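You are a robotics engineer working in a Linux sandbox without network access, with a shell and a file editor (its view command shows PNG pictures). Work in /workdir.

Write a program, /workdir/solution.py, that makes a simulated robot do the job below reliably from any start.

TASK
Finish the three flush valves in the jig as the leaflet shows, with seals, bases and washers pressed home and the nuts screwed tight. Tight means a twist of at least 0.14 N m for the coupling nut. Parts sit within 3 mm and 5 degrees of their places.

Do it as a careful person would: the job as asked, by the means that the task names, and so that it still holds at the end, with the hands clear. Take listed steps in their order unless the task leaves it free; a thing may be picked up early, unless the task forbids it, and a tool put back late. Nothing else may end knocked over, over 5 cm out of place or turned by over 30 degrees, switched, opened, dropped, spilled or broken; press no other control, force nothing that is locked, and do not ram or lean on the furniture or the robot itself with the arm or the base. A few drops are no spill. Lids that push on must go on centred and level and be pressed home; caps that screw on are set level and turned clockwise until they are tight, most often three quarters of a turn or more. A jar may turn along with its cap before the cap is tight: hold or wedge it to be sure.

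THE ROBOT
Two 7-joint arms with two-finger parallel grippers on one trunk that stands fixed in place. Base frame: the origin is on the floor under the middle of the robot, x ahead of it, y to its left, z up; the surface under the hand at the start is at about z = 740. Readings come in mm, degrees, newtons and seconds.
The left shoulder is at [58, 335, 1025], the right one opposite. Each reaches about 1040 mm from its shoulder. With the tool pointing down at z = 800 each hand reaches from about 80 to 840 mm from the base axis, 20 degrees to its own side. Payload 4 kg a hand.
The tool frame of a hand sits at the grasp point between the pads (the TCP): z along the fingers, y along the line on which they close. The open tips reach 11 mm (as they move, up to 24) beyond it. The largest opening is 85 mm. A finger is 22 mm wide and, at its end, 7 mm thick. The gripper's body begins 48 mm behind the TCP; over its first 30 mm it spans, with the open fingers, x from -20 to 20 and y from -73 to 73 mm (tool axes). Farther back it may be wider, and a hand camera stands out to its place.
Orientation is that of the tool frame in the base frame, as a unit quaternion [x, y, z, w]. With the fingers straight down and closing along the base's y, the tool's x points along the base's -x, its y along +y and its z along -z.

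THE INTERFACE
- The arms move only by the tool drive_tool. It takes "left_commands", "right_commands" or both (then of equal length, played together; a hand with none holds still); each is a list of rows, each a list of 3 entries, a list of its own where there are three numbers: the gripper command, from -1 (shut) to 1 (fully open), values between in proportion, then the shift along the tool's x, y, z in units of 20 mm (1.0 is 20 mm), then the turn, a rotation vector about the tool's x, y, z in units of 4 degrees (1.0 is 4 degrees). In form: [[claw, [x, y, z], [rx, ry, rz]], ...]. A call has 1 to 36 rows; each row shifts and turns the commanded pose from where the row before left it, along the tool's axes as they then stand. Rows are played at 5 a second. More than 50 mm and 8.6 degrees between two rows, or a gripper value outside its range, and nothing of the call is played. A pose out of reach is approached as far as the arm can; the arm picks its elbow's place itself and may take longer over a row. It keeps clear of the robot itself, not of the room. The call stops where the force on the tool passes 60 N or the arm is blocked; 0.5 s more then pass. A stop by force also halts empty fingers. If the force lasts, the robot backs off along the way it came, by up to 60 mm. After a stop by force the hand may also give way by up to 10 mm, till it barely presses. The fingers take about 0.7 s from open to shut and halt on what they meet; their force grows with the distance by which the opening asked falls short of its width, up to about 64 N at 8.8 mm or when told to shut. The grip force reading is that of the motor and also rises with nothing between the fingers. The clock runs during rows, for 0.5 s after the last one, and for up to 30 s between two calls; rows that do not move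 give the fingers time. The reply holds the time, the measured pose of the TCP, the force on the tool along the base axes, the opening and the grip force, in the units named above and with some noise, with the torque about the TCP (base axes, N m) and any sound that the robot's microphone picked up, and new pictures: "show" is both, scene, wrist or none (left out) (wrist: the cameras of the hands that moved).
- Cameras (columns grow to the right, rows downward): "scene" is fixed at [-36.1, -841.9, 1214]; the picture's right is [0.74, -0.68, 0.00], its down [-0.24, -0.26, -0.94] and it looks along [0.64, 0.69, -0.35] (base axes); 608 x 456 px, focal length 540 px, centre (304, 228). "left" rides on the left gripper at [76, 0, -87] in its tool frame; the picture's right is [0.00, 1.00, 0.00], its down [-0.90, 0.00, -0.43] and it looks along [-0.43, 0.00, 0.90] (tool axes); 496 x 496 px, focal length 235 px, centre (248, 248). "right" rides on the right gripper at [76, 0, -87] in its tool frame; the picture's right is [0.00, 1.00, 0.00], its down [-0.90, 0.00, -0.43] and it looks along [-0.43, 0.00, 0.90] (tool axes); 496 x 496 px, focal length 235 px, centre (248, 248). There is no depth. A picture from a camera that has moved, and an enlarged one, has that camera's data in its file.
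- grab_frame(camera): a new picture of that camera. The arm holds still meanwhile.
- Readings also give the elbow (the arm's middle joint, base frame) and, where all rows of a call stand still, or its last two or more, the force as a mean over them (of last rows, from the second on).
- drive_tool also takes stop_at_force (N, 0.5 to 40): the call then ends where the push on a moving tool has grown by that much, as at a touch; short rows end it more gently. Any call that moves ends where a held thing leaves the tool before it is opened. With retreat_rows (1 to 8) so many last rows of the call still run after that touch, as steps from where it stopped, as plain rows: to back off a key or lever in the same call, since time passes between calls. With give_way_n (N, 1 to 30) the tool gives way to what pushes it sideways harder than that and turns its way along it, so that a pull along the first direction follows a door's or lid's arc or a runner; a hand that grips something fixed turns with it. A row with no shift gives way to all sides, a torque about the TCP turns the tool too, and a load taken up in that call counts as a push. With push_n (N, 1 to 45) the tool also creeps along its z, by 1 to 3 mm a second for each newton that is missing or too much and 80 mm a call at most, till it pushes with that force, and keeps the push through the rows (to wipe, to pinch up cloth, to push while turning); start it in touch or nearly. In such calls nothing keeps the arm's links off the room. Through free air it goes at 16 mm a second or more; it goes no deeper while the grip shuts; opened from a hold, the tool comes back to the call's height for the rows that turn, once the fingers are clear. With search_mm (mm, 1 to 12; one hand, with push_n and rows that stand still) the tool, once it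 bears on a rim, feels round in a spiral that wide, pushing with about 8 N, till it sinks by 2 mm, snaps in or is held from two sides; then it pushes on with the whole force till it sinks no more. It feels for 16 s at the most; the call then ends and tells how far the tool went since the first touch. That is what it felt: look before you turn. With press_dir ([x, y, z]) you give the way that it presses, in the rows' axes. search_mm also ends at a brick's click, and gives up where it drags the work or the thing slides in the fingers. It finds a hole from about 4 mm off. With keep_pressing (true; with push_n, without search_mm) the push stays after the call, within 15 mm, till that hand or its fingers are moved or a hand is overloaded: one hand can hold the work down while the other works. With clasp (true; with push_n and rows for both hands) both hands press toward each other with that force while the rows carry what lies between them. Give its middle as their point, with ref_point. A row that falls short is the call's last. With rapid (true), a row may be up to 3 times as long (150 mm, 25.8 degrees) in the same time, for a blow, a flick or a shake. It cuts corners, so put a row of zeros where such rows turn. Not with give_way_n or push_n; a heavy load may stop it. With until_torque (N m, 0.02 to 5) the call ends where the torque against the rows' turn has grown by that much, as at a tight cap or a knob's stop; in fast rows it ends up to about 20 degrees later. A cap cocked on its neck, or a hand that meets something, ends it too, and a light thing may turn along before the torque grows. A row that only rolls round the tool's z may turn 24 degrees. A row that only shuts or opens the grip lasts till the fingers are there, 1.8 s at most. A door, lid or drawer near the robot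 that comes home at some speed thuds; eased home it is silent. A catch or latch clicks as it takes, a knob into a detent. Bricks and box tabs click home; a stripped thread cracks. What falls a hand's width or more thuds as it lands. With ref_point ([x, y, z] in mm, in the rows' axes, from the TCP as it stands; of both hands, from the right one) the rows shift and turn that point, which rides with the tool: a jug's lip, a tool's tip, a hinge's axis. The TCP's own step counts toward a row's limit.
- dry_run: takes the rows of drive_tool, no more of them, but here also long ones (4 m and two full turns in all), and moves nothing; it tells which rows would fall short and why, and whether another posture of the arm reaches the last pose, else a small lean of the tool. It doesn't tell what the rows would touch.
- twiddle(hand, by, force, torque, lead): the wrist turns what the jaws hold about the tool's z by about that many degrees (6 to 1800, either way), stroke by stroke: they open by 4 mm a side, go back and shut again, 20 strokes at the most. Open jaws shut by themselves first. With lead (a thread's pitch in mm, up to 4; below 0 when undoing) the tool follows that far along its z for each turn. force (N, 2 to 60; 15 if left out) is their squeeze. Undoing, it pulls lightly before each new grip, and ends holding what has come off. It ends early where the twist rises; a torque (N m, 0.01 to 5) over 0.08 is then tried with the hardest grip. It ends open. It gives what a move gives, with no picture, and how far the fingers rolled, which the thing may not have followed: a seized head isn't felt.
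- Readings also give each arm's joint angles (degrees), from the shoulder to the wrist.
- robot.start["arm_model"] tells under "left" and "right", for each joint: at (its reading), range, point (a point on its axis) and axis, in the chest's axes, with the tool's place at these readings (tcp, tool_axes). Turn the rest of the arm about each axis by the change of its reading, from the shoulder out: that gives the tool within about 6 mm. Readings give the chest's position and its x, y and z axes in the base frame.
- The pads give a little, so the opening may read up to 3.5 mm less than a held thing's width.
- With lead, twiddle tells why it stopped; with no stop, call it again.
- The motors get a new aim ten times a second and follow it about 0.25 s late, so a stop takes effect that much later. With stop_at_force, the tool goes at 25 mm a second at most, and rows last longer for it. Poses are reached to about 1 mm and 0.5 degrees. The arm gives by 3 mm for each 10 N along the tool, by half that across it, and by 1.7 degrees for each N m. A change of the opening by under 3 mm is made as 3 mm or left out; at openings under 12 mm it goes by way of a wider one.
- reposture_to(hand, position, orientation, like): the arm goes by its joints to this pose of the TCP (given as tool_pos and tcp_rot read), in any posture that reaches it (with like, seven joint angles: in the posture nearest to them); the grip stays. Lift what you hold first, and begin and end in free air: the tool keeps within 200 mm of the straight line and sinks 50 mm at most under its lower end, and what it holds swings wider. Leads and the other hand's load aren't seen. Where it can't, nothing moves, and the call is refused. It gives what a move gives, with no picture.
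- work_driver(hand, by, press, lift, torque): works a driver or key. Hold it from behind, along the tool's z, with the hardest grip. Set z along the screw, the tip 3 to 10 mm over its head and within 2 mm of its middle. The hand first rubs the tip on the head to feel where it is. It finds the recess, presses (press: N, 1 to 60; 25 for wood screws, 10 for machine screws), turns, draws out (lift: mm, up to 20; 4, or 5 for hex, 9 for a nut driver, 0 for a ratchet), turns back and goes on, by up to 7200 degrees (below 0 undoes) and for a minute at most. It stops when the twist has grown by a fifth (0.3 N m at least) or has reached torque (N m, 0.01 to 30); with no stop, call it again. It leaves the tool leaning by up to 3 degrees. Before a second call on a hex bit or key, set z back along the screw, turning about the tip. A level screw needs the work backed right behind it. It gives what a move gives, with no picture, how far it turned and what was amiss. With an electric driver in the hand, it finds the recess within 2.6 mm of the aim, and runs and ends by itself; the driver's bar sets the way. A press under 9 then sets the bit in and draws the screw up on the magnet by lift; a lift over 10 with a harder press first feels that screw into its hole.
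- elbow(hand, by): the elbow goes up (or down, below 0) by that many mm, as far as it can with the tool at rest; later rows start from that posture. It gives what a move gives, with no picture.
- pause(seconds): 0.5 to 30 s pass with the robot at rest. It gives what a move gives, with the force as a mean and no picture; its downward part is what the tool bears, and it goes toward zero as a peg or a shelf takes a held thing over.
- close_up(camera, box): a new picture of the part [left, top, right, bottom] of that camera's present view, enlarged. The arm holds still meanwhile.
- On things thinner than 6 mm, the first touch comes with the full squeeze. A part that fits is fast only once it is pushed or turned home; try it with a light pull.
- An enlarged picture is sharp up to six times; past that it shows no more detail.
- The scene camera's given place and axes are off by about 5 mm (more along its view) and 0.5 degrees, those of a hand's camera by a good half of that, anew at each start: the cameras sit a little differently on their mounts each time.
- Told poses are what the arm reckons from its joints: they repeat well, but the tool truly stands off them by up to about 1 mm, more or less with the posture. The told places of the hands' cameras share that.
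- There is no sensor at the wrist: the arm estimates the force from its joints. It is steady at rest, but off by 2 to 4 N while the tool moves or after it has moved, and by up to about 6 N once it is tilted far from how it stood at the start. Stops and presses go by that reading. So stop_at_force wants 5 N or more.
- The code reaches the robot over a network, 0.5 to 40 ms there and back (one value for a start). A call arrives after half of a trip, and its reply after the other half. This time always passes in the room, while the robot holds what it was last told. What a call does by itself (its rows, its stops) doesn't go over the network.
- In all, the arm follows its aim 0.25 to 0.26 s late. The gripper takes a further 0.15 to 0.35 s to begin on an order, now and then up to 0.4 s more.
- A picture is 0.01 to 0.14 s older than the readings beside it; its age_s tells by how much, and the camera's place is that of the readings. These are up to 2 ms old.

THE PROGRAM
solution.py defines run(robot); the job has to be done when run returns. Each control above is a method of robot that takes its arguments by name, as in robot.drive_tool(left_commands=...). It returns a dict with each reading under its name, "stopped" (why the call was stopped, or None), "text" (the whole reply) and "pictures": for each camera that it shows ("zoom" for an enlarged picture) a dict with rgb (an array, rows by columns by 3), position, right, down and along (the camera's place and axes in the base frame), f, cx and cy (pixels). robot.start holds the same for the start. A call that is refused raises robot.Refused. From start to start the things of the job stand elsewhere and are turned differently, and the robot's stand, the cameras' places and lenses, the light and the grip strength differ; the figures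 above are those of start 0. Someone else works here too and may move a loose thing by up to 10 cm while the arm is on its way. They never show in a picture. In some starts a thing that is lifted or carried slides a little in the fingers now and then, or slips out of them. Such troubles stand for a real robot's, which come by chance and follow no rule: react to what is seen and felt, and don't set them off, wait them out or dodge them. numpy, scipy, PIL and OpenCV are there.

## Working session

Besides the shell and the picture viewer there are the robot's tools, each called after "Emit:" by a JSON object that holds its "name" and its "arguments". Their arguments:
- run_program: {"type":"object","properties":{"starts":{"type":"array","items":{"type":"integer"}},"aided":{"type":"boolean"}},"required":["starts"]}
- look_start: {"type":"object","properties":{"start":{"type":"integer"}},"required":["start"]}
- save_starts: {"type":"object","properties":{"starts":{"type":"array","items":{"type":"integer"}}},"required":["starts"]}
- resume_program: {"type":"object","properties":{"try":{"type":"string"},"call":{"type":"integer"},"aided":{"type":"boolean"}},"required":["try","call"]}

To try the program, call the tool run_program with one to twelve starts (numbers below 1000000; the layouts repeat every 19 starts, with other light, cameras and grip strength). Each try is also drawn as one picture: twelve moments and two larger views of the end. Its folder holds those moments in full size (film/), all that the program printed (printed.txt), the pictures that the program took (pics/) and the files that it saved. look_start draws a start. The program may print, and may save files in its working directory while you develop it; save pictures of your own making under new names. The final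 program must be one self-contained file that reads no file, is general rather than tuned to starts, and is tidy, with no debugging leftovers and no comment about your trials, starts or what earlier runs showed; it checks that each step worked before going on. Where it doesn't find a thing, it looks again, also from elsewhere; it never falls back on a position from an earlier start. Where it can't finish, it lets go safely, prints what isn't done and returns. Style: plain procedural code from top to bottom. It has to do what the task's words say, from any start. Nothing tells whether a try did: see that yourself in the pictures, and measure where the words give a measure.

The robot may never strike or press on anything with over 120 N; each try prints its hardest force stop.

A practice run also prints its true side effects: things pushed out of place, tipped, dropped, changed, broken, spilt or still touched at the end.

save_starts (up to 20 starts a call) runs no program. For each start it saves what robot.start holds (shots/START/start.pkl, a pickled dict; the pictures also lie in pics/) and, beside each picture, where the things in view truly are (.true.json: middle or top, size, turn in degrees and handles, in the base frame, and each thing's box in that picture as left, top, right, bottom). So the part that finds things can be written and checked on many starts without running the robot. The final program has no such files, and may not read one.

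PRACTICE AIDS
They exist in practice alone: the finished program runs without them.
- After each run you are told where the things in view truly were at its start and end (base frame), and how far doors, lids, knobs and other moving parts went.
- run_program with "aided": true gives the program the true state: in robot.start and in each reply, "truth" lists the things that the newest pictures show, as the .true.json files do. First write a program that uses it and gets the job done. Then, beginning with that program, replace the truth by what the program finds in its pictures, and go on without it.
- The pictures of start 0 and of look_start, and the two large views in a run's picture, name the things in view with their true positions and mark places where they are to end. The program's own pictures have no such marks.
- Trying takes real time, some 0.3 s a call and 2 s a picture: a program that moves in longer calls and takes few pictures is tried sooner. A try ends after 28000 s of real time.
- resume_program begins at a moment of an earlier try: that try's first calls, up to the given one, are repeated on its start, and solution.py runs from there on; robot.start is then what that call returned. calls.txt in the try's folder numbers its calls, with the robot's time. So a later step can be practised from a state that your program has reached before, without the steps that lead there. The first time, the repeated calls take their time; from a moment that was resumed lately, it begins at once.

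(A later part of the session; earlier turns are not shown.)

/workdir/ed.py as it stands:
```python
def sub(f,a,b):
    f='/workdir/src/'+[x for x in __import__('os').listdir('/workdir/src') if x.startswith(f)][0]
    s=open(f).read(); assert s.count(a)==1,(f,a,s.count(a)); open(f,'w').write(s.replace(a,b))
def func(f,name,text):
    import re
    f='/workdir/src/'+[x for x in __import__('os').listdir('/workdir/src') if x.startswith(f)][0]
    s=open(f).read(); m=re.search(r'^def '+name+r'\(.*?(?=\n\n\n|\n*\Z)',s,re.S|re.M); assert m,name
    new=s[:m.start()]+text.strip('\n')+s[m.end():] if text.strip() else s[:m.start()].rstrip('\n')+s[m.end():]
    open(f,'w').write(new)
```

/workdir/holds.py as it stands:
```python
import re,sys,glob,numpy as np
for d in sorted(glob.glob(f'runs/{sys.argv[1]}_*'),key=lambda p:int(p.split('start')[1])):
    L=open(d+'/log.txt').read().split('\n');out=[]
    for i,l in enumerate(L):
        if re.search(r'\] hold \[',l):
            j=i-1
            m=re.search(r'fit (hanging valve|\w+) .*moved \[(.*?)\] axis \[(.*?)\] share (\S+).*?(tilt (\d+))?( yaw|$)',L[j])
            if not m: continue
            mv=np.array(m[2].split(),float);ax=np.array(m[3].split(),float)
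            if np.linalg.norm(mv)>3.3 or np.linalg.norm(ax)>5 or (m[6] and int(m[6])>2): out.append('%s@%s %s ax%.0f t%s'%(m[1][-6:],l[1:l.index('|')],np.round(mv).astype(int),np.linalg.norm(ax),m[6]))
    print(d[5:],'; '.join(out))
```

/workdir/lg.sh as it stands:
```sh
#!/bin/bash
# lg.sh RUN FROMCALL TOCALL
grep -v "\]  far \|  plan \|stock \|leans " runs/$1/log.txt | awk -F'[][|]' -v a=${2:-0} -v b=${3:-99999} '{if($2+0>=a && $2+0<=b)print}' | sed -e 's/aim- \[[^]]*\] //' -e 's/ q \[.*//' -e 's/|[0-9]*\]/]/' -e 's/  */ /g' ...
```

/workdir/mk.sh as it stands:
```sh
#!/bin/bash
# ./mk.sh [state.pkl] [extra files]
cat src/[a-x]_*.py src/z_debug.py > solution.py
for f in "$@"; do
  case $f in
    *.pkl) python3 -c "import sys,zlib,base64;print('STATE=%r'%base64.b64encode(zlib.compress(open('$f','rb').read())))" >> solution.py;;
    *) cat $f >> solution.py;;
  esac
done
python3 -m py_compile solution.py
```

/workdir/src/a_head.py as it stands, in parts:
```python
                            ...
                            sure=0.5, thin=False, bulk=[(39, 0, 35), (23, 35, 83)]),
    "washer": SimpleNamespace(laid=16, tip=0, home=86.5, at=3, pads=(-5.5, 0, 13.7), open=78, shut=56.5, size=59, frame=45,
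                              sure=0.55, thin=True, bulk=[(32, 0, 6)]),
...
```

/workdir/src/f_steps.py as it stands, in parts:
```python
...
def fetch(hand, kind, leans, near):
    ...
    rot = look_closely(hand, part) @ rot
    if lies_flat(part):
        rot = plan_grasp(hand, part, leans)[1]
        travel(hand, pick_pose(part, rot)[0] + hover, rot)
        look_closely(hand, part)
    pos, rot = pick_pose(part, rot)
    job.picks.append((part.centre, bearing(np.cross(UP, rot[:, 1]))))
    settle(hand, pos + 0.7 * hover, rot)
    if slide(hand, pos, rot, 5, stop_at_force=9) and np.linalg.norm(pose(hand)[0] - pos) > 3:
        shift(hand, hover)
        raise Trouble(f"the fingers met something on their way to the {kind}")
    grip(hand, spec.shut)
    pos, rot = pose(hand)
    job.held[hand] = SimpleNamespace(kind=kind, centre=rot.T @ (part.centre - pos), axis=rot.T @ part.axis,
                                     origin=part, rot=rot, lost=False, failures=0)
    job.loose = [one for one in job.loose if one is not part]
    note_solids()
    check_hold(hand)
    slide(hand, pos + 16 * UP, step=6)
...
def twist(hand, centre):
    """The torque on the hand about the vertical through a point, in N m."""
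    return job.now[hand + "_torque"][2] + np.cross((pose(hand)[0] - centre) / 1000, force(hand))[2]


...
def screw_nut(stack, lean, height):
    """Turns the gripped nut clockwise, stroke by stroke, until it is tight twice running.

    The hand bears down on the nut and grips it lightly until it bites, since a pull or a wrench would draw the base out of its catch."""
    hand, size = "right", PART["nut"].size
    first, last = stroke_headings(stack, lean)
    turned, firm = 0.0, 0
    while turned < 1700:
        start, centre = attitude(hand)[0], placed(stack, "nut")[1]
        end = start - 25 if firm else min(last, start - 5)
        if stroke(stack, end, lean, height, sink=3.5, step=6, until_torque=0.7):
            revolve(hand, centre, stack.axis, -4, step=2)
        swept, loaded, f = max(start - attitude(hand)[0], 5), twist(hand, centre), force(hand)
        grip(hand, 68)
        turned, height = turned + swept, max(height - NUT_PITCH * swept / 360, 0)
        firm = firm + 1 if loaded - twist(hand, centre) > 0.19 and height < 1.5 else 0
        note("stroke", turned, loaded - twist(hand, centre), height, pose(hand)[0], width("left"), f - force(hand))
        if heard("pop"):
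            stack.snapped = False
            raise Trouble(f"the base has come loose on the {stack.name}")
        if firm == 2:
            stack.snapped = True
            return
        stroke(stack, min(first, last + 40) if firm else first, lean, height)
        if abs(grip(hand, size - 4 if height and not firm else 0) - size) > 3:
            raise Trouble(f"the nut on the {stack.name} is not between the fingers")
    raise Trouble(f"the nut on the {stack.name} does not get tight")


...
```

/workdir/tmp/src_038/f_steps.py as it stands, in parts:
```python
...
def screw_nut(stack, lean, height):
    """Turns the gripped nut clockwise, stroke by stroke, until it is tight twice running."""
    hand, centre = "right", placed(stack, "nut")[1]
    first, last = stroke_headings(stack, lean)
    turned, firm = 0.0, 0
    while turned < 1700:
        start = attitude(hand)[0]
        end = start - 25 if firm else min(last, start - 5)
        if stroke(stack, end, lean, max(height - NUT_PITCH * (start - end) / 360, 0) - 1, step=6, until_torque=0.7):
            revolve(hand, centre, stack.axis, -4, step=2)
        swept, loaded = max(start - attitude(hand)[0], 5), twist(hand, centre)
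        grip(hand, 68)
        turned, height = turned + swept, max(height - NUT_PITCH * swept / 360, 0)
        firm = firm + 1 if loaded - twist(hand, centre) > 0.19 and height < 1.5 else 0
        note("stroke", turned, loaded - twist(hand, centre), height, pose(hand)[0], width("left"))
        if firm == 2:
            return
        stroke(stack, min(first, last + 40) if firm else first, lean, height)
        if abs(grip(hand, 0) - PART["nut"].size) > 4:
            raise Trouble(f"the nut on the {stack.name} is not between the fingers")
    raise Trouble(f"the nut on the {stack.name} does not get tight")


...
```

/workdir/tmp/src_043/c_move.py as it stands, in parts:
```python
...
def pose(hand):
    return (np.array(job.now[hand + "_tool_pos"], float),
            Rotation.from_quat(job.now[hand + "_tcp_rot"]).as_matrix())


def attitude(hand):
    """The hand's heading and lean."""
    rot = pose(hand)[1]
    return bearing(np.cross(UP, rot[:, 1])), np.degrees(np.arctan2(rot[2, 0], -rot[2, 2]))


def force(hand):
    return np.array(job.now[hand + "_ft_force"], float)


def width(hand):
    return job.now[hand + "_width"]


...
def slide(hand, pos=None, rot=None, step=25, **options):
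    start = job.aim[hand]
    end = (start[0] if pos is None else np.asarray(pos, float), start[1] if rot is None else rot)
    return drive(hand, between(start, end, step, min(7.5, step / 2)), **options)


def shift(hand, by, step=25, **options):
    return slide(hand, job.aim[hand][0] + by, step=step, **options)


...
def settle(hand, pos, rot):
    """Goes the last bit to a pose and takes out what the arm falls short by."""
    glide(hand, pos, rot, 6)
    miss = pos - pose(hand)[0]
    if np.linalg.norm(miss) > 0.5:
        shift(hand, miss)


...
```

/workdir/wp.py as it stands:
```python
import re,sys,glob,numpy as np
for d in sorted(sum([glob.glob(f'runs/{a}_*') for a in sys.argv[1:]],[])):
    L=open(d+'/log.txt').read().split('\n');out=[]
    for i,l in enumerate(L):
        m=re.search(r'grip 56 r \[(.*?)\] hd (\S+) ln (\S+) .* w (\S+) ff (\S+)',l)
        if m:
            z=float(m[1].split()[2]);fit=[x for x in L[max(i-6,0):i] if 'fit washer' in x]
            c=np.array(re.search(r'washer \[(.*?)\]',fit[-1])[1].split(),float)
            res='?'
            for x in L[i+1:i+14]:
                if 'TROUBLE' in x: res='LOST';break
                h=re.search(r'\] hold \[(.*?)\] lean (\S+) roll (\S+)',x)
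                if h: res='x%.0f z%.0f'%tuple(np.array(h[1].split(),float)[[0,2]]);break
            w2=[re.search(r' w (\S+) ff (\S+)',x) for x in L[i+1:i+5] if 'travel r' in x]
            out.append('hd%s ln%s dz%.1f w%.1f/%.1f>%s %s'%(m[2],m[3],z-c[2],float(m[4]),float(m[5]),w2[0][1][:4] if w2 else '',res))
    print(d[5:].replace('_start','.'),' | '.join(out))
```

View /workdir/tmp/m.png

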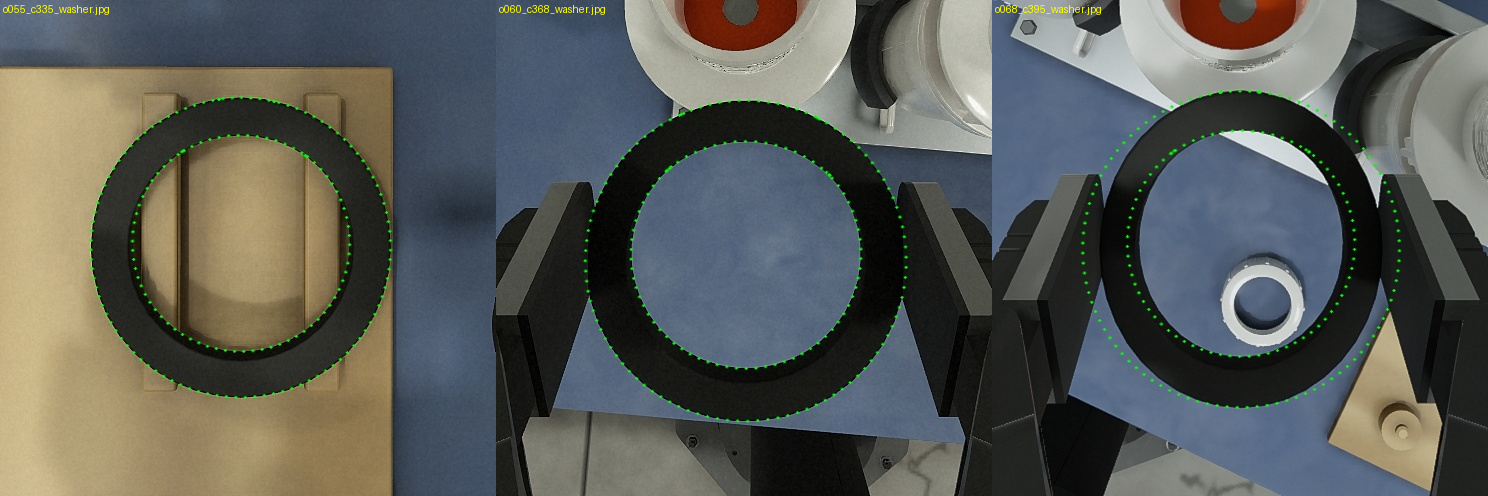

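```bash
cd /workdir; python3 - <<'E'
from ed import *
sub('a_','pads=(-5.5, 0, 13.7)','pads=(-5.5, 0, 12.7)')
sub('f_','''    if slide(hand, pos, rot, 5, stop_at_force=9) and np.linalg.norm(pose(hand)[0] - pos) > 3:
        shift(hand, hover)
''','''    if not slide(hand, pos, rot, 5, stop_at_force=9):
        settle(hand, pos, rot)
    elif np.linalg.norm(pose(hand)[0] - pos) > 3:
        shift(hand, hover)
''')
sub('f_','''        swept, loaded, f = max(start - attitude(hand)[0], 5), twist(hand, centre), force(hand)
''','''        swept, loaded = max(start - attitude(hand)[0], 5), twist(hand, centre)
''')
sub('f_',''', width("left"), f - force(hand))''',''', width("left"))''')
E
./mk.sh
```

```text
(no output)
```

Emit:
{"name": "run_program", "arguments": {"starts": [112,113,114,115,116,117,118,119,120,121,122,123]}}

```text
start 112: the program ran to its end; ended at 1514 s after 836 calls; force stops 0; side effects: none; picture: runs/047_start112/film.png
truly, at the start (base frame, mm): unsealed flush valve middle [499.0, 485.0, 776.0], turned -91.0 degrees; unsealed flush valve middle [511.0, 374.0, 776.0], turned -88.0 degrees; unsealed flush valve middle [523.0, 263.0, 776.0], turned -85.0 degrees; orange seal middle [340.0, -226.0, 761.0], turned -92.0 degrees; valve base middle [733.0, -143.0, 782.0], turned -108.0 degrees; rubber washer middle [430.0, -229.0, 759.0], turned -92.0 degrees; coupling nut middle [564.0, -207.0, 750.0], turned 37.0 degrees; orange seal middle [336.0, -334.0, 761.0], turned -92.0 degrees; valve base middle [761.0, -334.0, 782.0], turned -163.0 degrees; rubber washer middle [426.0, -337.0, 759.0], turned -92.0 degrees; coupling nut middle [411.0, -35.0, 750.0], turned 174.0 degrees; orange seal middle [332.0, -442.0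, 761.0], turned -92.0 degrees; valve base middle [602.0, -342.0, 782.0], turned 80.0 degrees; rubber washer middle [422.0, -445.0, 759.0], turned -92.0 degrees; coupling nut middle [803.0, -470.0, 750.0], turned 99.0 degrees; unsealed valve stem middle [511.0, 262.0, 775.0], slid to -0.0 (shut 0.0, open -32.0)
truly, at the end (base frame, mm): unsealed flush valve middle [550.0, 135.0, 909.0], turned -180.0 degrees; unsealed flush valve middle [550.0, 30.0, 909.0], turned -179.0 degrees; unsealed flush valve middle [550.0, -75.0, 909.0], turned -180.0 degrees; valve base middle [549.0, 135.0, 1003.0], turned -109.0 degrees; coupling nut middle [550.0, 29.0, 1042.0], turned 51.0 degrees; valve base middle [550.0, -75.0, 1003.0], turned -176.0 degrees; rubber washer middle [550.0, 29.0, 999.0], turned -179.0 degrees; coupling nut middle [551.0, -75.0, 1042.0], turned -170.0 degrees; valve base middle [550.0, 29.0, 1003.0], turned 73.0 degrees; rubber washer middle [550.0, -75.0, 999.0], turned -172.0 degrees; coupling nut middle [549.0, 135.0, 1042.0], turned 118.0 degrees; seal board middle [381.0, -335.0, 752.0], turned -92.0 degrees; unsealed valve stem middle [550.0, 135.0, 896.0], slid to -0.3 (shut 0.0, open -32.0); unsealed valve stem middle [550.0, -75.0, 896.0], slid to -0.3 (shut 0.0, open -32.0)
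truly, parts that move: unsealed valve stem slides from 0 (shut) to -32 (open) mm: -0 at the start, -32 to 0.1 on the way, -0.3 at the end
All three valves are finished.
steps done 23 real 1820 s

start 113: the program ran to its end; ended at 1163 s after 605 calls; force stops 0; side effects: none; picture: runs/047_start113/film.png
truly, at the start (base frame, mm): unsealed flush valve middle [499.0, 485.0, 776.0], turned -91.0 degrees; unsealed flush valve middle [511.0, 374.0, 776.0], turned -88.0 degrees; unsealed flush valve middle [523.0, 263.0, 776.0], turned -85.0 degrees; orange seal middle [334.0, -172.0, 761.0], turned -91.0 degrees; valve base middle [787.0, -239.0, 782.0], turned -108.0 degrees; rubber washer middle [424.0, -174.0, 759.0], turned -91.0 degrees; coupling nut middle [719.0, -16.0, 750.0], turned -47.0 degrees; orange seal middle [332.0, -280.0, 761.0], turned -91.0 degrees; valve base middle [600.0, -309.0, 782.0], turned -71.0 degrees; rubber washer middle [422.0, -282.0, 759.0], turned -91.0 degrees; coupling nut middle [682.0, -164.0, 750.0], turned 20.0 degrees; orange seal middle [330.0, -388.0, 761.0], turned -91.0 degrees; valve base middle [735.0, -371.0, 782.0], turned -134.0 degrees; rubber washer middle [420.0, -390.0, 759.0], turned -91.0 degrees; coupling nut middle [467.0, -520.0, 750.0], turned 92.0 degrees; seal board middle [377.0, -281.0, 752.0], turned -91.0 degrees
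truly, at the end (base frame, mm): unsealed flush valve middle [550.0, 135.0, 909.0], turned 179.0 degrees; unsealed flush valve middle [549.0, 30.0, 910.0], turned -178.0 degrees; unsealed flush valve middle [550.0, -75.0, 910.0], turned 180.0 degrees; orange seal middle [549.0, 135.0, 987.0], turned 4.0 degrees; valve base middle [549.0, 135.0, 1003.0], turned -103.0 degrees; rubber washer middle [424.0, -174.0, 759.0], turned -91.0 degrees; coupling nut middle [719.0, -16.0, 750.0], turned -47.0 degrees; orange seal middle [551.0, 30.0, 987.0], turned 173.0 degrees; valve base middle [551.0, 30.0, 1003.0], turned -69.0 degrees; rubber washer middle [422.0, -282.0, 759.0], turned -91.0 degrees; coupling nut middle [682.0, -164.0, 750.0], turned 20.0 degrees; orange seal middle [550.0, -76.0, 987.0], turned 172.0 degrees; valve base middle [572.0, -325.0, 775.0], turned -94.0 degrees; rubber washer middle [420.0, -390.0, 759.0], turned -91.0 degrees; coupling nut middle [467.0, -520.0, 750.0], turned 92.0 degrees; unsealed valve stem middle [550.0, 135.0, 896.0], slid to -0.4 (shut 0.0, open -32.0)
truly, parts that move: unsealed valve stem slides from 0 (shut) to -32 (open) mm: -0 at the start, -32 to 0.1 on the way, -0.4 at the end
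Trouble: the base is no longer in the right hand
Trouble: no base can be found within reach
Trouble: no base can be found within reach
Trouble: no base can be found within reach
Trouble: no base can be found within reach
Trouble: no base can be found within reach
Trouble: no base can be found within reach
Trouble: no base can be found within reach
Not done: pressing the base onto the right valve; pressing the washer onto the left valve; pressing the washer onto the middle valve; pressing the washer onto the right valve; screwing the nut onto the right valve; setting the right valve straight; screwing the nut onto the middle valve; setting the middle valve straight; screwing the nut onto the left valve; setting the left valve straight.
steps done 14 real 1111 s

start 114: the program ran to its end; ended at 1489 s after 866 calls; force stops 0; side effects: none; picture: runs/047_start114/film.png
truly, at the start (base frame, mm): unsealed flush valve middle [599.0, 535.0, 776.0], turned -91.0 degrees; unsealed flush valve middle [611.0, 424.0, 776.0], turned -88.0 degrees; unsealed flush valve middle [623.0, 313.0, 776.0], turned -85.0 degrees; orange seal middle [432.0, -150.0, 761.0], turned -91.0 degrees; valve base middle [846.0, -28.0, 782.0], turned 122.0 degrees; rubber washer middle [522.0, -152.0, 759.0], turned -91.0 degrees; coupling nut middle [529.0, 158.0, 750.0], turned 70.0 degrees; orange seal middle [430.0, -258.0, 761.0], turned -91.0 degrees; valve base middle [655.0, -130.0, 782.0], turned 51.0 degrees; rubber washer middle [520.0, -260.0, 759.0], turned -91.0 degrees; coupling nut middle [758.0, -272.0, 750.0], turned -45.0 degrees; orange seal middle [427.0, -366.0, 761.0], turned -91.0 degrees; valve base middle [805.0, -440.0, 782.0], turned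 -133.0 degrees; rubber washer middle [517.0, -368.0, 759.0], turned -91.0 degrees; coupling nut middle [627.0, -425.0, 750.0], turned -103.0 degrees; seal board middle [475.0, -259.0, 752.0], turned -91.0 degrees
truly, at the end (base frame, mm): unsealed flush valve middle [650.0, 185.0, 909.0], turned 179.0 degrees; unsealed flush valve middle [650.0, 80.0, 909.0], turned 179.0 degrees; unsealed flush valve middle [649.0, -25.0, 910.0], turned -180.0 degrees; orange seal middle [650.0, 185.0, 987.0], turned -38.0 degrees; valve base middle [650.0, 185.0, 1003.0], turned 108.0 degrees; rubber washer middle [650.0, 185.0, 999.0], turned -145.0 degrees; coupling nut middle [650.0, -26.0, 1043.0], turned 62.0 degrees; valve base middle [650.0, 80.0, 1003.0], turned 36.0 degrees; rubber washer middle [650.0, 80.0, 999.0], turned -165.0 degrees; coupling nut middle [650.0, 80.0, 1042.0], turned -29.0 degrees; valve base middle [649.0, -26.0, 1003.0], turned -160.0 degrees; rubber washer middle [649.0, -26.0, 999.0], turned 172.0 degrees; coupling nut middle [651.0, 185.0, 1042.0], turned -90.0 degrees; unsealed valve stem middle [650.0, 185.0, 896.0], slid to -0.3 (shut 0.0, open -32.0); seal board middle [475.0, -259.0, 752.0], turned -91.0 degrees
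truly, parts that move: unsealed valve stem slides from 0 (shut) to -32 (open) mm: -0 at the start, -32 to 0.2 on the way, -0.3 at the end
Trouble: the base does not go onto the left valve
All three valves are finished.
steps done 23 real 1818 s

start 115: the program ran to its end; ended at 1514 s after 830 calls; force stops 0; side effects: none; picture: runs/047_start115/film.png
truly, at the start (base frame, mm): unsealed flush valve middle [449.0, 485.0, 776.0], turned -91.0 degrees; unsealed flush valve middle [461.0, 374.0, 776.0], turned -88.0 degrees; unsealed flush valve middle [473.0, 263.0, 776.0], turned -85.0 degrees; orange seal middle [279.0, -176.0, 761.0], turned -83.0 degrees; valve base middle [634.0, 9.0, 782.0], turned -26.0 degrees; rubber washer middle [369.0, -166.0, 759.0], turned -83.0 degrees; coupling nut middle [289.0, -40.0, 750.0], turned 162.0 degrees; orange seal middle [292.0, -284.0, 761.0], turned -83.0 degrees; valve base middle [682.0, -338.0, 782.0], turned 102.0 degrees; rubber washer middle [381.0, -273.0, 759.0], turned -83.0 degrees; coupling nut middle [579.0, -310.0, 750.0], turned -123.0 degrees; orange seal middle [304.0, -391.0, 761.0], turned -83.0 degrees; valve base middle [695.0, -191.0, 782.0], turned 158.0 degrees; rubber washer middle [394.0, -381.0, 759.0], turned -83.0 degrees; coupling nut middle [498.0, -433.0, 750.0], turned -76.0 degrees; unsealed valve stem middle [461.0, 262.0, 775.0], slid to -0.0 (shut 0.0, open -32.0)
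truly, at the end (base frame, mm): unsealed flush valve middle [500.0, 135.0, 909.0], turned 180.0 degrees; unsealed flush valve middle [500.0, 30.0, 909.0], turned -180.0 degrees; unsealed flush valve middle [500.0, -75.0, 909.0], turned 179.0 degrees; valve base middle [501.0, 134.0, 1003.0], turned -108.0 degrees; coupling nut middle [501.0, -76.0, 1042.0], turned -132.0 degrees; valve base middle [501.0, -76.0, 1003.0], turned 98.0 degrees; coupling nut middle [500.0, 31.0, 1042.0], turned -118.0 degrees; valve base middle [500.0, 31.0, 1003.0], turned 140.0 degrees; rubber washer middle [501.0, -76.0, 999.0], turned -163.0 degrees; unsealed valve stem middle [499.0, 135.0, 897.0], slid to -0.3 (shut 0.0, open -32.0); seal board middle [336.0, -279.0, 752.0], turned -84.0 degrees; unsealed valve stem middle [499.0, -75.0, 897.0], slid to -0.3 (shut 0.0, open -32.0)
truly, parts that move: unsealed valve stem slides from 0 (shut) to -32 (open) mm: -0 at the start, -32 to 0.2 on the way, -0.3 at the end
All three valves are finished.
steps done 23 real 1818 s

start 116: the program ran to its end; ended at 1502 s after 842 calls; force stops 0; side effects: none; picture: runs/047_start116/film.png
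truly, at the start (base frame, mm): unsealed flush valve middle [549.0, 485.0, 776.0], turned -91.0 degrees; unsealed flush valve middle [561.0, 374.0, 776.0], turned -88.0 degrees; unsealed flush valve middle [573.0, 263.0, 776.0], turned -85.0 degrees; orange seal middle [397.0, -168.0, 761.0], turned -92.0 degrees; valve base middle [799.0, -305.0, 782.0], turned 17.0 degrees; rubber washer middle [486.0, -172.0, 759.0], turned -92.0 degrees; coupling nut middle [464.0, -61.0, 750.0], turned -73.0 degrees; orange seal middle [392.0, -276.0, 761.0], turned -92.0 degrees; valve base middle [861.0, -89.0, 782.0], turned -179.0 degrees; rubber washer middle [482.0, -280.0, 759.0], turned -92.0 degrees; coupling nut middle [587.0, -240.0, 750.0], turned 35.0 degrees; orange seal middle [388.0, -384.0, 761.0], turned -92.0 degrees; valve base middle [693.0, -483.0, 782.0], turned 68.0 degrees; rubber washer middle [477.0, -388.0, 759.0], turned -92.0 degrees; coupling nut middle [530.0, -527.0, 750.0], turned 65.0 degrees; seal board middle [437.0, -278.0, 752.0], turned -92.0 degrees
truly, at the end (base frame, mm): unsealed flush valve middle [600.0, 135.0, 909.0], turned 180.0 degrees; unsealed flush valve middle [599.0, 30.0, 910.0], turned 180.0 degrees; unsealed flush valve middle [600.0, -75.0, 909.0], turned 179.0 degrees; orange seal middle [600.0, 135.0, 987.0], turned -19.0 degrees; valve base middle [600.0, 29.0, 1003.0], turned 15.0 degrees; rubber washer middle [600.0, 135.0, 999.0], turned -162.0 degrees; coupling nut middle [600.0, -75.0, 1042.0], turned -67.0 degrees; orange seal middle [600.0, 29.0, 987.0], turned 170.0 degrees; valve base middle [600.0, 135.0, 1003.0], turned 177.0 degrees; rubber washer middle [600.0, 29.0, 999.0], turned -170.0 degrees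; coupling nut middle [601.0, 29.0, 1043.0], turned 56.0 degrees; orange seal middle [600.0, -75.0, 987.0], turned 172.0 degrees; valve base middle [600.0, -75.0, 1003.0], turned 56.0 degrees; rubber washer middle [600.0, -75.0, 999.0], turned -172.0 degrees; coupling nut middle [601.0, 135.0, 1042.0], turned 80.0 degrees; seal board middle [437.0, -278.0, 752.0], turned -92.0 degrees
truly, parts that move: unsealed valve stem slides from 0 (shut) to -32 (open) mm: -0 at the start, -32 to 0.1 on the way, -0.3 at the end
All three valves are finished.
steps done 23 real 1788 s

start 117: the program ran to its end; ended at 1545 s after 865 calls; force stops 0; side effects: none; picture: runs/047_start117/film.png
truly, at the start (base frame, mm): unsealed flush valve middle [449.0, 485.0, 776.0], turned -91.0 degrees; unsealed flush valve middle [461.0, 374.0, 776.0], turned -88.0 degrees; unsealed flush valve middle [473.0, 263.0, 776.0], turned -85.0 degrees; orange seal middle [296.0, -160.0, 761.0], turned -93.0 degrees; valve base middle [620.0, -61.0, 782.0], turned 29.0 degrees; rubber washer middle [386.0, -165.0, 759.0], turned -93.0 degrees; coupling nut middle [324.0, -16.0, 750.0], turned 51.0 degrees; orange seal middle [291.0, -268.0, 761.0], turned -93.0 degrees; valve base middle [620.0, -222.0, 782.0], turned 22.0 degrees; rubber washer middle [381.0, -272.0, 759.0], turned -93.0 degrees; coupling nut middle [509.0, -203.0, 750.0], turned 75.0 degrees; orange seal middle [285.0, -376.0, 761.0], turned -93.0 degrees; valve base middle [662.0, -362.0, 782.0], turned -34.0 degrees; rubber washer middle [375.0, -380.0, 759.0], turned -93.0 degrees; coupling nut middle [535.0, -400.0, 750.0], turned 104.0 degrees; seal board middle [336.0, -270.0, 752.0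], turned -93.0 degrees
truly, at the end (base frame, mm): unsealed flush valve middle [500.0, 135.0, 909.0], turned 180.0 degrees; unsealed flush valve middle [499.0, 30.0, 910.0], turned 180.0 degrees; unsealed flush valve middle [499.0, -75.0, 910.0], turned 179.0 degrees; valve base middle [500.0, 134.0, 1003.0], turned -108.0 degrees; rubber washer middle [500.0, 134.0, 999.0], turned -7.0 degrees; coupling nut middle [500.0, -76.0, 1043.0], turned 77.0 degrees; valve base middle [500.0, 29.0, 1003.0], turned 21.0 degrees; rubber washer middle [500.0, 29.0, 999.0], turned 18.0 degrees; coupling nut middle [501.0, 29.0, 1043.0], turned 73.0 degrees; valve base middle [500.0, -76.0, 1003.0], turned -57.0 degrees; rubber washer middle [500.0, -76.0, 999.0], turned 179.0 degrees; coupling nut middle [500.0, 134.0, 1042.0], turned 97.0 degrees; unsealed valve stem middle [500.0, 135.0, 896.0], slid to -0.4 (shut 0.0, open -32.0); seal board middle [336.0, -270.0, 752.0], turned -93.0 degrees; unsealed valve stem middle [499.0, -75.0, 896.0], slid to -0.4 (shut 0.0, open -32.0); leaflet middle [761.0, 428.0, 873.0], turned -97.0 degrees
truly, parts that move: unsealed valve stem slides from 0 (shut) to -32 (open) mm: -0 at the start, -32 to -0 on the way, -0.4 at the end
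All three valves are finished.
steps done 23 real 1830 s

start 118: the program ran to its end; ended at 1504 s after 860 calls; force stops 0; side effects: none; picture: runs/047_start118/film.png
truly, at the start (base frame, mm): unsealed flush valve middle [549.0, 535.0, 776.0], turned -91.0 degrees; unsealed flush valve middle [561.0, 424.0, 776.0], turned -88.0 degrees; unsealed flush valve middle [573.0, 313.0, 776.0], turned -85.0 degrees; orange seal middle [374.0, -183.0, 761.0], turned -88.0 degrees; valve base middle [814.0, 46.0, 782.0], turned -87.0 degrees; rubber washer middle [464.0, -180.0, 759.0], turned -88.0 degrees; coupling nut middle [472.0, -74.0, 750.0], turned -34.0 degrees; orange seal middle [378.0, -291.0, 761.0], turned -88.0 degrees; valve base middle [689.0, -178.0, 782.0], turned -104.0 degrees; rubber washer middle [468.0, -288.0, 759.0], turned -88.0 degrees; coupling nut middle [562.0, -300.0, 750.0], turned -66.0 degrees; orange seal middle [382.0, -399.0, 761.0], turned -88.0 degrees; valve base middle [528.0, -498.0, 782.0], turned 88.0 degrees; rubber washer middle [472.0, -396.0, 759.0], turned -88.0 degrees; coupling nut middle [686.0, -359.0, 750.0], turned -137.0 degrees; seal board middle [423.0, -289.0, 752.0], turned -88.0 degrees
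truly, at the end (base frame, mm): unsealed flush valve middle [599.0, 185.0, 910.0], turned -180.0 degrees; unsealed flush valve middle [600.0, 80.0, 909.0], turned 180.0 degrees; unsealed flush valve middle [600.0, -25.0, 909.0], turned -180.0 degrees; valve base middle [600.0, 185.0, 1003.0], turned -173.0 degrees; rubber washer middle [600.0, 185.0, 999.0], turned 25.0 degrees; valve base middle [600.0, 80.0, 1003.0], turned -114.0 degrees; rubber washer middle [600.0, 80.0, 999.0], turned 14.0 degrees; coupling nut middle [600.0, 80.0, 1042.0], turned -61.0 degrees; valve base middle [600.0, -25.0, 1003.0], turned 83.0 degrees; coupling nut middle [600.0, 185.0, 1043.0], turned -123.0 degrees; unsealed valve stem middle [599.0, 185.0, 896.0], slid to -0.5 (shut 0.0, open -32.0); seal board middle [423.0, -289.0, 752.0], turned -88.0 degrees; unsealed valve stem middle [600.0, 80.0, 896.0], slid to -0.4 (shut 0.0, open -32.0)
truly, parts that move: unsealed valve stem slides from 0 (shut) to -32 (open) mm: -0 at the start, -32 to -0 on the way, -0.4 at the end
Trouble: the base is not where it was seen
All three valves are finished.
steps done 23 real 1814 s

start 119: the program ran to its end; ended at 1539 s after 827 calls; force stops 0; side effects: none; picture: runs/047_start119/film.png
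truly, at the start (base frame, mm): unsealed flush valve middle [449.0, 485.0, 776.0], turned -91.0 degrees; unsealed flush valve middle [461.0, 374.0, 776.0], turned -88.0 degrees; unsealed flush valve middle [473.0, 263.0, 776.0], turned -85.0 degrees; orange seal middle [348.0, -258.0, 761.0], turned -102.0 degrees; valve base middle [700.0, -365.0, 782.0], turned -56.0 degrees; rubber washer middle [436.0, -278.0, 759.0], turned -102.0 degrees; coupling nut middle [378.0, -98.0, 750.0], turned -163.0 degrees; orange seal middle [324.0, -364.0, 761.0], turned -102.0 degrees; valve base middle [687.0, -12.0, 782.0], turned -60.0 degrees; rubber washer middle [412.0, -383.0, 759.0], turned -102.0 degrees; coupling nut middle [700.0, -220.0, 750.0], turned -22.0 degrees; orange seal middle [301.0, -469.0, 761.0], turned -102.0 degrees; valve base middle [624.0, -548.0, 782.0], turned -39.0 degrees; rubber washer middle [389.0, -489.0, 759.0], turned -102.0 degrees; coupling nut middle [591.0, -310.0, 750.0], turned 20.0 degrees; seal board middle [368.0, -374.0, 752.0], turned -102.0 degrees
truly, at the end (base frame, mm): unsealed flush valve middle [499.0, 135.0, 910.0], turned 179.0 degrees; unsealed flush valve middle [500.0, 30.0, 909.0], turned 180.0 degrees; unsealed flush valve middle [499.0, -75.0, 910.0], turned 180.0 degrees; orange seal middle [500.0, 135.0, 987.0], turned 163.0 degrees; valve base middle [500.0, 30.0, 1003.0], turned -89.0 degrees; rubber washer middle [500.0, 136.0, 999.0], turned -158.0 degrees; coupling nut middle [499.0, -76.0, 1043.0], turned -92.0 degrees; valve base middle [500.0, 136.0, 1003.0], turned -57.0 degrees; rubber washer middle [500.0, 30.0, 999.0], turned 166.0 degrees; coupling nut middle [500.0, 136.0, 1043.0], turned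 0.0 degrees; valve base middle [499.0, -75.0, 1003.0], turned -38.0 degrees; rubber washer middle [499.0, -75.0, 999.0], turned -161.0 degrees; coupling nut middle [500.0, 30.0, 1042.0], turned 9.0 degrees; seal board middle [369.0, -373.0, 752.0], turned -102.0 degrees; unsealed valve stem middle [499.0, 135.0, 896.0], slid to -0.5 (shut 0.0, open -32.0); unsealed valve stem middle [499.0, -75.0, 896.0], slid to -0.5 (shut 0.0, open -32.0)
truly, parts that move: unsealed valve stem slides from 0 (shut) to -32 (open) mm: -0 at the start, -32 to 0.3 on the way, -0.5 at the end
All three valves are finished.
steps done 23 real 1833 s

start 120: the program ran to its end; ended at 1562 s after 869 calls; force stops 0; side effects: none; picture: runs/047_start120/film.png
truly, at the start (base frame, mm): unsealed flush valve middle [499.0, 585.0, 776.0], turned -91.0 degrees; unsealed flush valve middle [511.0, 474.0, 776.0], turned -88.0 degrees; unsealed flush valve middle [523.0, 363.0, 776.0], turned -85.0 degrees; orange seal middle [350.0, -102.0, 761.0], turned -90.0 degrees; valve base middle [719.0, 92.0, 782.0], turned 177.0 degrees; rubber washer middle [440.0, -102.0, 759.0], turned -90.0 degrees; coupling nut middle [440.0, 118.0, 750.0], turned 30.0 degrees; orange seal middle [350.0, -210.0, 761.0], turned -90.0 degrees; valve base middle [587.0, -227.0, 782.0], turned -79.0 degrees; rubber washer middle [440.0, -210.0, 759.0], turned -90.0 degrees; coupling nut middle [600.0, -104.0, 750.0], turned 82.0 degrees; orange seal middle [350.0, -318.0, 761.0], turned -90.0 degrees; valve base middle [550.0, -364.0, 782.0], turned -101.0 degrees; rubber washer middle [440.0, -318.0, 759.0], turned -90.0 degrees; coupling nut middle [447.0, -437.0, 750.0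], turned -133.0 degrees; seal board middle [395.0, -210.0, 752.0], turned -90.0 degrees
truly, at the end (base frame, mm): unsealed flush valve middle [550.0, 235.0, 909.0], turned 180.0 degrees; unsealed flush valve middle [550.0, 130.0, 909.0], turned 180.0 degrees; unsealed flush valve middle [550.0, 25.0, 909.0], turned 179.0 degrees; valve base middle [550.0, 235.0, 1003.0], turned -173.0 degrees; rubber washer middle [550.0, 235.0, 999.0], turned -139.0 degrees; valve base middle [550.0, 130.0, 1003.0], turned -87.0 degrees; rubber washer middle [550.0, 130.0, 999.0], turned -168.0 degrees; coupling nut middle [550.0, 130.0, 1042.0], turned 84.0 degrees; valve base middle [550.0, 25.0, 1003.0], turned -118.0 degrees; coupling nut middle [550.0, 235.0, 1042.0], turned -142.0 degrees; unsealed valve stem middle [550.0, 235.0, 896.0], slid to -0.4 (shut 0.0, open -32.0); unsealed valve stem middle [550.0, 130.0, 896.0], slid to -0.4 (shut 0.0, open -32.0); seal board middle [395.0, -210.0, 752.0], turned -90.0 degrees; leaflet middle [772.0, 462.0, 873.0], turned -80.0 degrees
truly, parts that move: unsealed valve stem slides from 0 (shut) to -32 (open) mm: -0 at the start, -32 to 0.4 on the way, -0.4 at the end
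All three valves are finished.
steps done 23 real 1878 s

start 121: the program ran to its end; ended at 1523 s after 838 calls; force stops 0; side effects: none; picture: runs/047_start121/film.png
truly, at the start (base frame, mm): unsealed flush valve middle [499.0, 435.0, 776.0], turned -91.0 degrees; unsealed flush valve middle [511.0, 324.0, 776.0], turned -88.0 degrees; unsealed flush valve middle [523.0, 213.0, 776.0], turned -85.0 degrees; orange seal middle [358.0, -233.0, 761.0], turned -90.0 degrees; valve base middle [711.0, -163.0, 782.0], turned -8.0 degrees; rubber washer middle [448.0, -233.0, 759.0], turned -90.0 degrees; coupling nut middle [534.0, -399.0, 750.0], turned 87.0 degrees; orange seal middle [358.0, -341.0, 761.0], turned -90.0 degrees; valve base middle [759.0, -292.0, 782.0], turned 55.0 degrees; rubber washer middle [448.0, -341.0, 759.0], turned -90.0 degrees; coupling nut middle [396.0, -108.0, 750.0], turned 18.0 degrees; orange seal middle [357.0, -449.0, 761.0], turned -90.0 degrees; valve base middle [689.0, -436.0, 782.0], turned 165.0 degrees; rubber washer middle [447.0, -449.0, 759.0], turned -90.0 degrees; coupling nut middle [544.0, -522.0, 750.0], turned -58.0 degrees; seal board middle [403.0, -341.0, 752.0], turned -90.0 degrees
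truly, at the end (base frame, mm): unsealed flush valve middle [550.0, 85.0, 909.0], turned -180.0 degrees; unsealed flush valve middle [550.0, -20.0, 909.0], turned -179.0 degrees; unsealed flush valve middle [550.0, -125.0, 909.0], turned 180.0 degrees; valve base middle [550.0, 85.0, 1003.0], turned -9.0 degrees; rubber washer middle [550.0, 85.0, 999.0], turned -162.0 degrees; coupling nut middle [551.0, -20.0, 1042.0], turned 83.0 degrees; valve base middle [550.0, -20.0, 1003.0], turned 31.0 degrees; rubber washer middle [550.0, -20.0, 999.0], turned 176.0 degrees; coupling nut middle [551.0, -125.0, 1042.0], turned 83.0 degrees; valve base middle [551.0, -125.0, 1003.0], turned 158.0 degrees; rubber washer middle [550.0, -125.0, 999.0], turned -169.0 degrees; coupling nut middle [551.0, 85.0, 1042.0], turned -39.0 degrees; seal board middle [402.0, -341.0, 752.0], turned -90.0 degrees; unsealed valve stem middle [549.0, -125.0, 896.0], slid to -0.3 (shut 0.0, open -32.0); unsealed valve stem middle [550.0, 85.0, 896.0], slid to -0.4 (shut 0.0, open -32.0)
truly, parts that move: unsealed valve stem slides from 0 (shut) to -32 (open) mm: -0 at the start, -32 to -0 on the way, -0.4 at the end
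All three valves are finished.
steps done 23 real 1854 s

start 122: the program ran to its end; ended at 1470 s after 811 calls; force stops 0; side effects: none; picture: runs/047_start122/film.png
truly, at the start (base frame, mm): unsealed flush valve middle [549.0, 435.0, 776.0], turned -91.0 degrees; unsealed flush valve middle [561.0, 324.0, 776.0], turned -88.0 degrees; unsealed flush valve middle [573.0, 213.0, 776.0], turned -85.0 degrees; orange seal middle [380.0, -160.0, 761.0], turned -86.0 degrees; valve base middle [775.0, -181.0, 782.0], turned 157.0 degrees; rubber washer middle [470.0, -153.0, 759.0], turned -86.0 degrees; orange seal middle [388.0, -268.0, 761.0], turned -86.0 degrees; valve base middle [728.0, -312.0, 782.0], turned -15.0 degrees; rubber washer middle [478.0, -261.0, 759.0], turned -86.0 degrees; coupling nut middle [629.0, -260.0, 750.0], turned 163.0 degrees; orange seal middle [396.0, -376.0, 761.0], turned -86.0 degrees; valve base middle [768.0, -437.0, 782.0], turned -86.0 degrees; rubber washer middle [486.0, -369.0, 759.0], turned -86.0 degrees; coupling nut middle [776.0, -578.0, 750.0], turned -153.0 degrees; unsealed valve stem middle [561.0, 212.0, 775.0], slid to -0.0 (shut 0.0, open -32.0); seal board middle [433.0, -264.0, 752.0], turned -86.0 degrees
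truly, at the end (base frame, mm): unsealed flush valve middle [600.0, 85.0, 909.0], turned 178.0 degrees; unsealed flush valve middle [600.0, -20.0, 909.0], turned 178.0 degrees; unsealed flush valve middle [600.0, -125.0, 909.0], turned 179.0 degrees; coupling nut middle [600.0, -19.0, 1042.0], turned -56.0 degrees; valve base middle [600.0, -20.0, 1003.0], turned -37.0 degrees; rubber washer middle [600.0, -20.0, 999.0], turned 175.0 degrees; coupling nut middle [601.0, -125.0, 1042.0], turned -177.0 degrees; valve base middle [601.0, -125.0, 1003.0], turned -86.0 degrees; rubber washer middle [601.0, -125.0, 999.0], turned -160.0 degrees; seal board middle [433.0, -264.0, 752.0], turned -86.0 degrees; unsealed valve stem middle [600.0, -125.0, 896.0], slid to -0.3 (shut 0.0, open -32.0); unsealed valve stem middle [600.0, 85.0, 896.0], slid to -0.3 (shut 0.0, open -32.0)
truly, parts that move: unsealed valve stem slides from 0 (shut) to -32 (open) mm: -0 at the start, -32 to -0 on the way, -0.3 at the end
Trouble: the nut is not where it was seen
All three valves are finished.
steps done 23 real 1763 s

start 123: the program ran to its end; ended at 1576 s after 851 calls; force stops 0; side effects: none; picture: runs/047_start123/film.png
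truly, at the start (base frame, mm): unsealed flush valve middle [449.0, 585.0, 776.0], turned -91.0 degrees; unsealed flush valve middle [461.0, 474.0, 776.0], turned -88.0 degrees; unsealed flush valve middle [473.0, 363.0, 776.0], turned -85.0 degrees; orange seal middle [287.0, -132.0, 761.0], turned -88.0 degrees; valve base middle [656.0, 59.0, 782.0], turned -107.0 degrees; rubber washer middle [377.0, -128.0, 759.0], turned -88.0 degrees; coupling nut middle [379.0, 10.0, 750.0], turned -27.0 degrees; orange seal middle [291.0, -240.0, 761.0], turned -88.0 degrees; valve base middle [661.0, -149.0, 782.0], turned 125.0 degrees; rubber washer middle [381.0, -236.0, 759.0], turned -88.0 degrees; coupling nut middle [544.0, -94.0, 750.0], turned -63.0 degrees; orange seal middle [295.0, -347.0, 761.0], turned -88.0 degrees; valve base middle [523.0, -331.0, 782.0], turned -22.0 degrees; rubber washer middle [384.0, -344.0, 759.0], turned -88.0 degrees; coupling nut middle [747.0, -252.0, 750.0], turned 6.0 degrees; seal board middle [336.0, -238.0, 752.0], turned -88.0 degrees
truly, at the end (base frame, mm): unsealed flush valve middle [500.0, 235.0, 909.0], turned 180.0 degrees; unsealed flush valve middle [498.0, 130.0, 910.0], turned -180.0 degrees; unsealed flush valve middle [500.0, 25.0, 909.0], turned 180.0 degrees; valve base middle [500.0, 234.0, 1003.0], turned -124.0 degrees; rubber washer middle [500.0, 234.0, 999.0], turned 22.0 degrees; valve base middle [499.0, 130.0, 1003.0], turned 120.0 degrees; rubber washer middle [499.0, 130.0, 999.0], turned 14.0 degrees; coupling nut middle [499.0, 130.0, 1043.0], turned -56.0 degrees; valve base middle [500.0, 25.0, 1003.0], turned -46.0 degrees; coupling nut middle [500.0, 234.0, 1042.0], turned 30.0 degrees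; unsealed valve stem middle [499.0, 235.0, 896.0], slid to -0.4 (shut 0.0, open -32.0); unsealed valve stem middle [498.0, 130.0, 896.0], slid to -0.6 (shut 0.0, open -32.0); leaflet middle [719.0, 505.0, 873.0], turned -81.0 degrees; seal board middle [336.0, -238.0, 752.0], turned -88.0 degrees
truly, parts that move: unsealed valve stem slides from 0 (shut) to -32 (open) mm: -0 at the start, -32 to 0.1 on the way, -0.6 at the end
All three valves are finished.
steps done 23 real 1893 s
```

```bash
cd /workdir; ./lg.sh 047_start113 315 350 190; echo; ./lg.sh 047_start114 230 300 190 | head -40; python3 wp.py 047 | cut -c1-220; grep -c leant runs/047*/log.txt | grep -v ":0"; python3 holds.py 047
```

```text
[317] travel r [732.7 -371.6 852.3] hd 20 ln 25 F [-0.5, 1.6, -1.2] w 69.90 ff 0.20
[319] fit base [736.3 -370.7 739.8] moved [1.1 0. -0.3] axis [-0.1 -0.1] share 0.85 o52 
[324] grip 0 r [733.9 -371.6 806.7] hd 20 ln 25 F [-0.3, 1.8, -1.1] w 46.40 ff 51.40
[326] >> drive_tool stopped in row 4 (right hand): the held thing left the tool F [-0.9, 1.4, -2.6] 
[326] TROUBLE the base is no longer in the right hand 
[327] grip 70 r [733.9 -371.9 916.6] hd 20 ln 25 F [-0.7, 1.5, -2.8] w 70.70 ff 0.00
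[328] recovered
[328] ===== fit_push right valve base real 665 cpu 86
[329] travel l [460. 370.3 1085.1] hd -0 ln 18 F [0.0, -0.1, 1.2] w 84.80 ff 0.10
[333] travel r [460.1 -510. 1084.9] hd -0 ln 18 F [-1.1, -0.7, -0.3] w 70.70 ff 0.10
[337] travel l [619.7 59.8 1125.] hd -20 ln 25 F [0.2, 0.1, 0.5] w 84.80 ff 0.10
[342] travel l [430.1 439.8 1099.6] hd -0 ln 18 F [1.6, -0.2, 1.1] w 84.80 ff 0.00
[344] travel r [690.5 -269.5 1124.2] hd 15 ln 25 F [1.3, 1.9, -0.1] w 70.70 ff 0.10
[347] travel l [399.8 510. 1115.1] hd 0 ln 18 F [0.3, -0.8, 0.0] w 84.80 ff 0.10

[230] fit valve [648.9 -26.2 909.2] moved [-2.4 -1.1 -0.3] axis [0.3 -0.3] share 0.83 o36 
[230] fit valve [648.8 -26.2 909.2] moved [-0.3 0.1 0.] axis [0.3 -0.3] share 0.83 o37 
[230] fit valve [648.8 -26.2 909.2] moved [-0.3 0.1 0.] axis [0.3 -0.3] share 0.83 o38 
[234] >> drive_tool stopped in row 5 (right hand): touch F [0.6, 0.6, 1.3] 
[234] lower 0.7 r [645.5 -27.9 999.2] hd 25 ln 25 F [0.6, 0.6, 1.3] w 57.60 ff 43.10
[237] >> drive_tool heard: snap F [-3.8, -2.6, 26.5] 27
[242] press True r [645.7 -28.2 998.6] hd 25 ln 25 F [0.8, 0.0, -2.3] w 57.60 ff 43.30
[243] grip 75 r [645.7 -28.2 998.5] hd 25 ln 25 F [0.1, 0.5, -1.1] w 74.90 ff 0.10
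[246] fit seal [650.3 -25.6 984.8] moved [1.2 0.9 -0.1] axis [1. 0.6] share 0.98 o39 
[246] top -0.08
[246] ===== fit_push left valve base real 514 cpu 65
[247] grip 70 r [645.6 -28.1 1043.3] hd 25 ln 24 F [0.9, -0.5, -0.9] w 69.90 ff 0.00
[249] travel r [742.3 -66.5 996.5] hd 20 ln 30 F [-0.2, 0.3, 0.2] w 69.90 ff 0.10
[252] travel r [841.3 -30.6 850.9] hd 20 ln 35 F [-0.5, -1.7, 0.4] w 69.90 ff 0.10
[254] fit base [845.5 -29.2 739.7] moved [0.9 -0.2 -0.3] axis [0.1 -0.] share 0.96 o40 
[260] grip 0 r [842. -30.2 807.5] hd 20 ln 35 F [-0.5, 1.3, 0.4] w 45.60 ff 43.80
[264] travel r [581.8 152.8 1078.5] hd 25 ln 35 F [0.6, -2.1, 0.3] w 45.60 ff 44.00
[266] fit base [585.7 153.9 1010.3] moved [0. 0. -0.] axis [-0. -0.2] share 0.93 o41 
[266] hold [-0.4 0.3 6.9] lean 35.1 roll 0.1
[267] fit valve [648.9 183.9 909.7] moved [-0.4 0.2 0.5] axis [-0.1 0.5] share 0.94 o42 
[267] fit valve [648.8 183.9 909.9] moved [-0.3 -0.3 0.2] axis [-0.1 0.5] share 0.90 o43 
[267] fit valve [648.7 183.8 909.9] moved [-0.3 -0.3 0.1] axis [-0.1 0.5] share 0.89 o44 
[272] >> drive_tool stopped in row 9 (right hand): touch F [1.1, -0.3, 0.9] 
[273] >> drive_tool stopped in row 4 (right hand): touch F [0.2, -0.9, 1.0] 
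[274] TROUBLE the base does not go onto the left valve 
[274] recovered
[274] ===== fit_push left valve base real 551 cpu 70
[275] travel r [576.9 166.3 1079.3] hd 15 ln 35 F [1.0, 0.1, -0.2] w 45.60 ff 43.30
[277] fit base [581. 166.4 1006.2] moved [-0.1 -0.2 -4.8] axis [-0.3 0.1] share 0.96 o45 
[277] hold [-3.3 0.5 10.7] lean 35.0 roll 0.1
[278] fit valve [648.7 183.7 909.6] moved [-0.4 -0.4 -0.3] axis [-0.6 0.2] share 0.97 o46 
[278] fit valve [648.6 183.7 909.7] moved [-0.2 -0.2 0.1] axis [-0.5 0.2] share 0.94 o47 
[278] fit valve [648.5 183.7 909.7] moved [-0.2 -0.2 0.] axis [-0.5 0.2] share 0.93 o48 
[283] >> drive_tool stopped in row 10 (right hand): touch F [0.2, -0.5, 0.6] 
[283] lower 1.4 r [643.8 183.7 1035.2] hd 15 ln 36 F [0.2, -0.5, 0.6] w 45.60 ff 43.30
[287] >> drive_tool heard: snap F [-3.2, -3.0, 31.9] 33
[292] press True r [645.5 184.1 1033.7] hd 15 ln 36 F [1.8, 0.6, 2.7] w 45.60 ff 44.20
[293] grip 70 r [644.3 183.3 1031.1] hd 15 ln 36 F [-1.2, -0.3, -0.8] w 70.50 ff 0.10
[296] fit base [648.4 184.6 961.1] moved [0.3 0.7 -0.1] axis [0.3 0.4] share 0.86 o49 
[296] top -0.10
047.112 hd88 ln25 dz16.8 w62.9/18.0>63.9 x-5 z12 | hd88 ln25 dz17.2 w63.5/26.6>62.9 x-8 z9 | hd87 ln25 dz16.4 w62.9/19.6>63.9 x-5 z12
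047.113 
047.114 hd88 ln30 dz16.2 w62.9/21.7>64.0 x-6 z12 | hd88 ln25 dz17.4 w63.3/22.7>64.0 x-6 z12 | hd88 ln25 dz17.1 w62.9/23.2>64.0 x-7 z12
047.115 hd-84 ln25 dz16.5 w63.5/35.4>63.9 x-6 z11 | hd-84 ln25 dz17.5 w63.2/32.2>63.9 x-7 z12 | hd96 ln25 dz16.5 w63.5/35.2>63.9 x-5 z12
047.116 hd87 ln25 dz17.1 w64.0/30.4>64.0 x-5 z13 | hd88 ln25 dz17.1 w64.0/27.7>64.0 x-5 z13 | hd87 ln25 dz17.2 w64.0/30.8>64.0 x-5 z12
047.117 hd-93 ln25 dz16.5 w64.1/30.1>64.1 x-6 z11 | hd-92 ln25 dz17.6 w57.1/1.7>57.1 x-6 z14 | hd87 ln25 dz16.2 w62.7/20.0>64.1 x-4 z12
047.118 hd-89 ln25 dz16.4 w63.9/30.7>63.9 x-6 z12 | hd-88 ln25 dz16.8 w62.1/17.8>63.9 x-6 z11 | hd-88 ln25 dz16.8 w62.7/22.6>63.9 x-6 z12
047.119 hd77 ln25 dz16.8 w64.0/28.7>64.0 x-5 z13 | hd78 ln25 dz17.3 w63.6/29.6>64.0 x-6 z14 | hd78 ln25 dz16.5 w64.0/29.5>64.0 x-4 z12
047.120 hd90 ln25 dz16.2 w62.9/18.5>64.0 x-5 z12 | hd90 ln25 dz16.6 w64.0/27.0>64.0 x-6 z11 | hd89 ln25 dz16.7 w61.9/13.6>64.0 x-5 z11
047.121 hd90 ln25 dz16.7 w57.4/1.5>63.9 x-5 z12 | hd90 ln25 dz16.4 w63.9/41.2>63.9 x-4 z12 | hd90 ln25 dz16.8 w63.5/35.4>63.9 x-5 z13
047.122 hd94 ln25 dz16.4 w62.7/25.0>63.9 x-5 z12 | hd94 ln25 dz16.5 w63.3/26.2>63.9 x-6 z12 | hd94 ln25 dz16.3 w62.7/24.9>63.9 x-5 z12
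047.123 hd-88 ln25 dz17.0 w60.9/11.9>63.9 x-4 z12 | hd-88 ln25 dz16.6 w56.4/0.9>56.8 x-4 z13 | hd92 ln25 dz16.3 w62.7/27.0>63.9 x-5 z12
047_start112 washer@419 [-3 -1  3] ax4 tNone
047_start113  valve@90 [-2 -1  3] ax1 tNone
047_start114 base@277 [ 0  0 -5] ax0 tNone
047_start115 base@265 [-1 -2 -6] ax0 tNone
047_start116 
047_start117 
047_start118 
047_start119 
047_start120 
047_start121 
047_start122 
047_start123 
```

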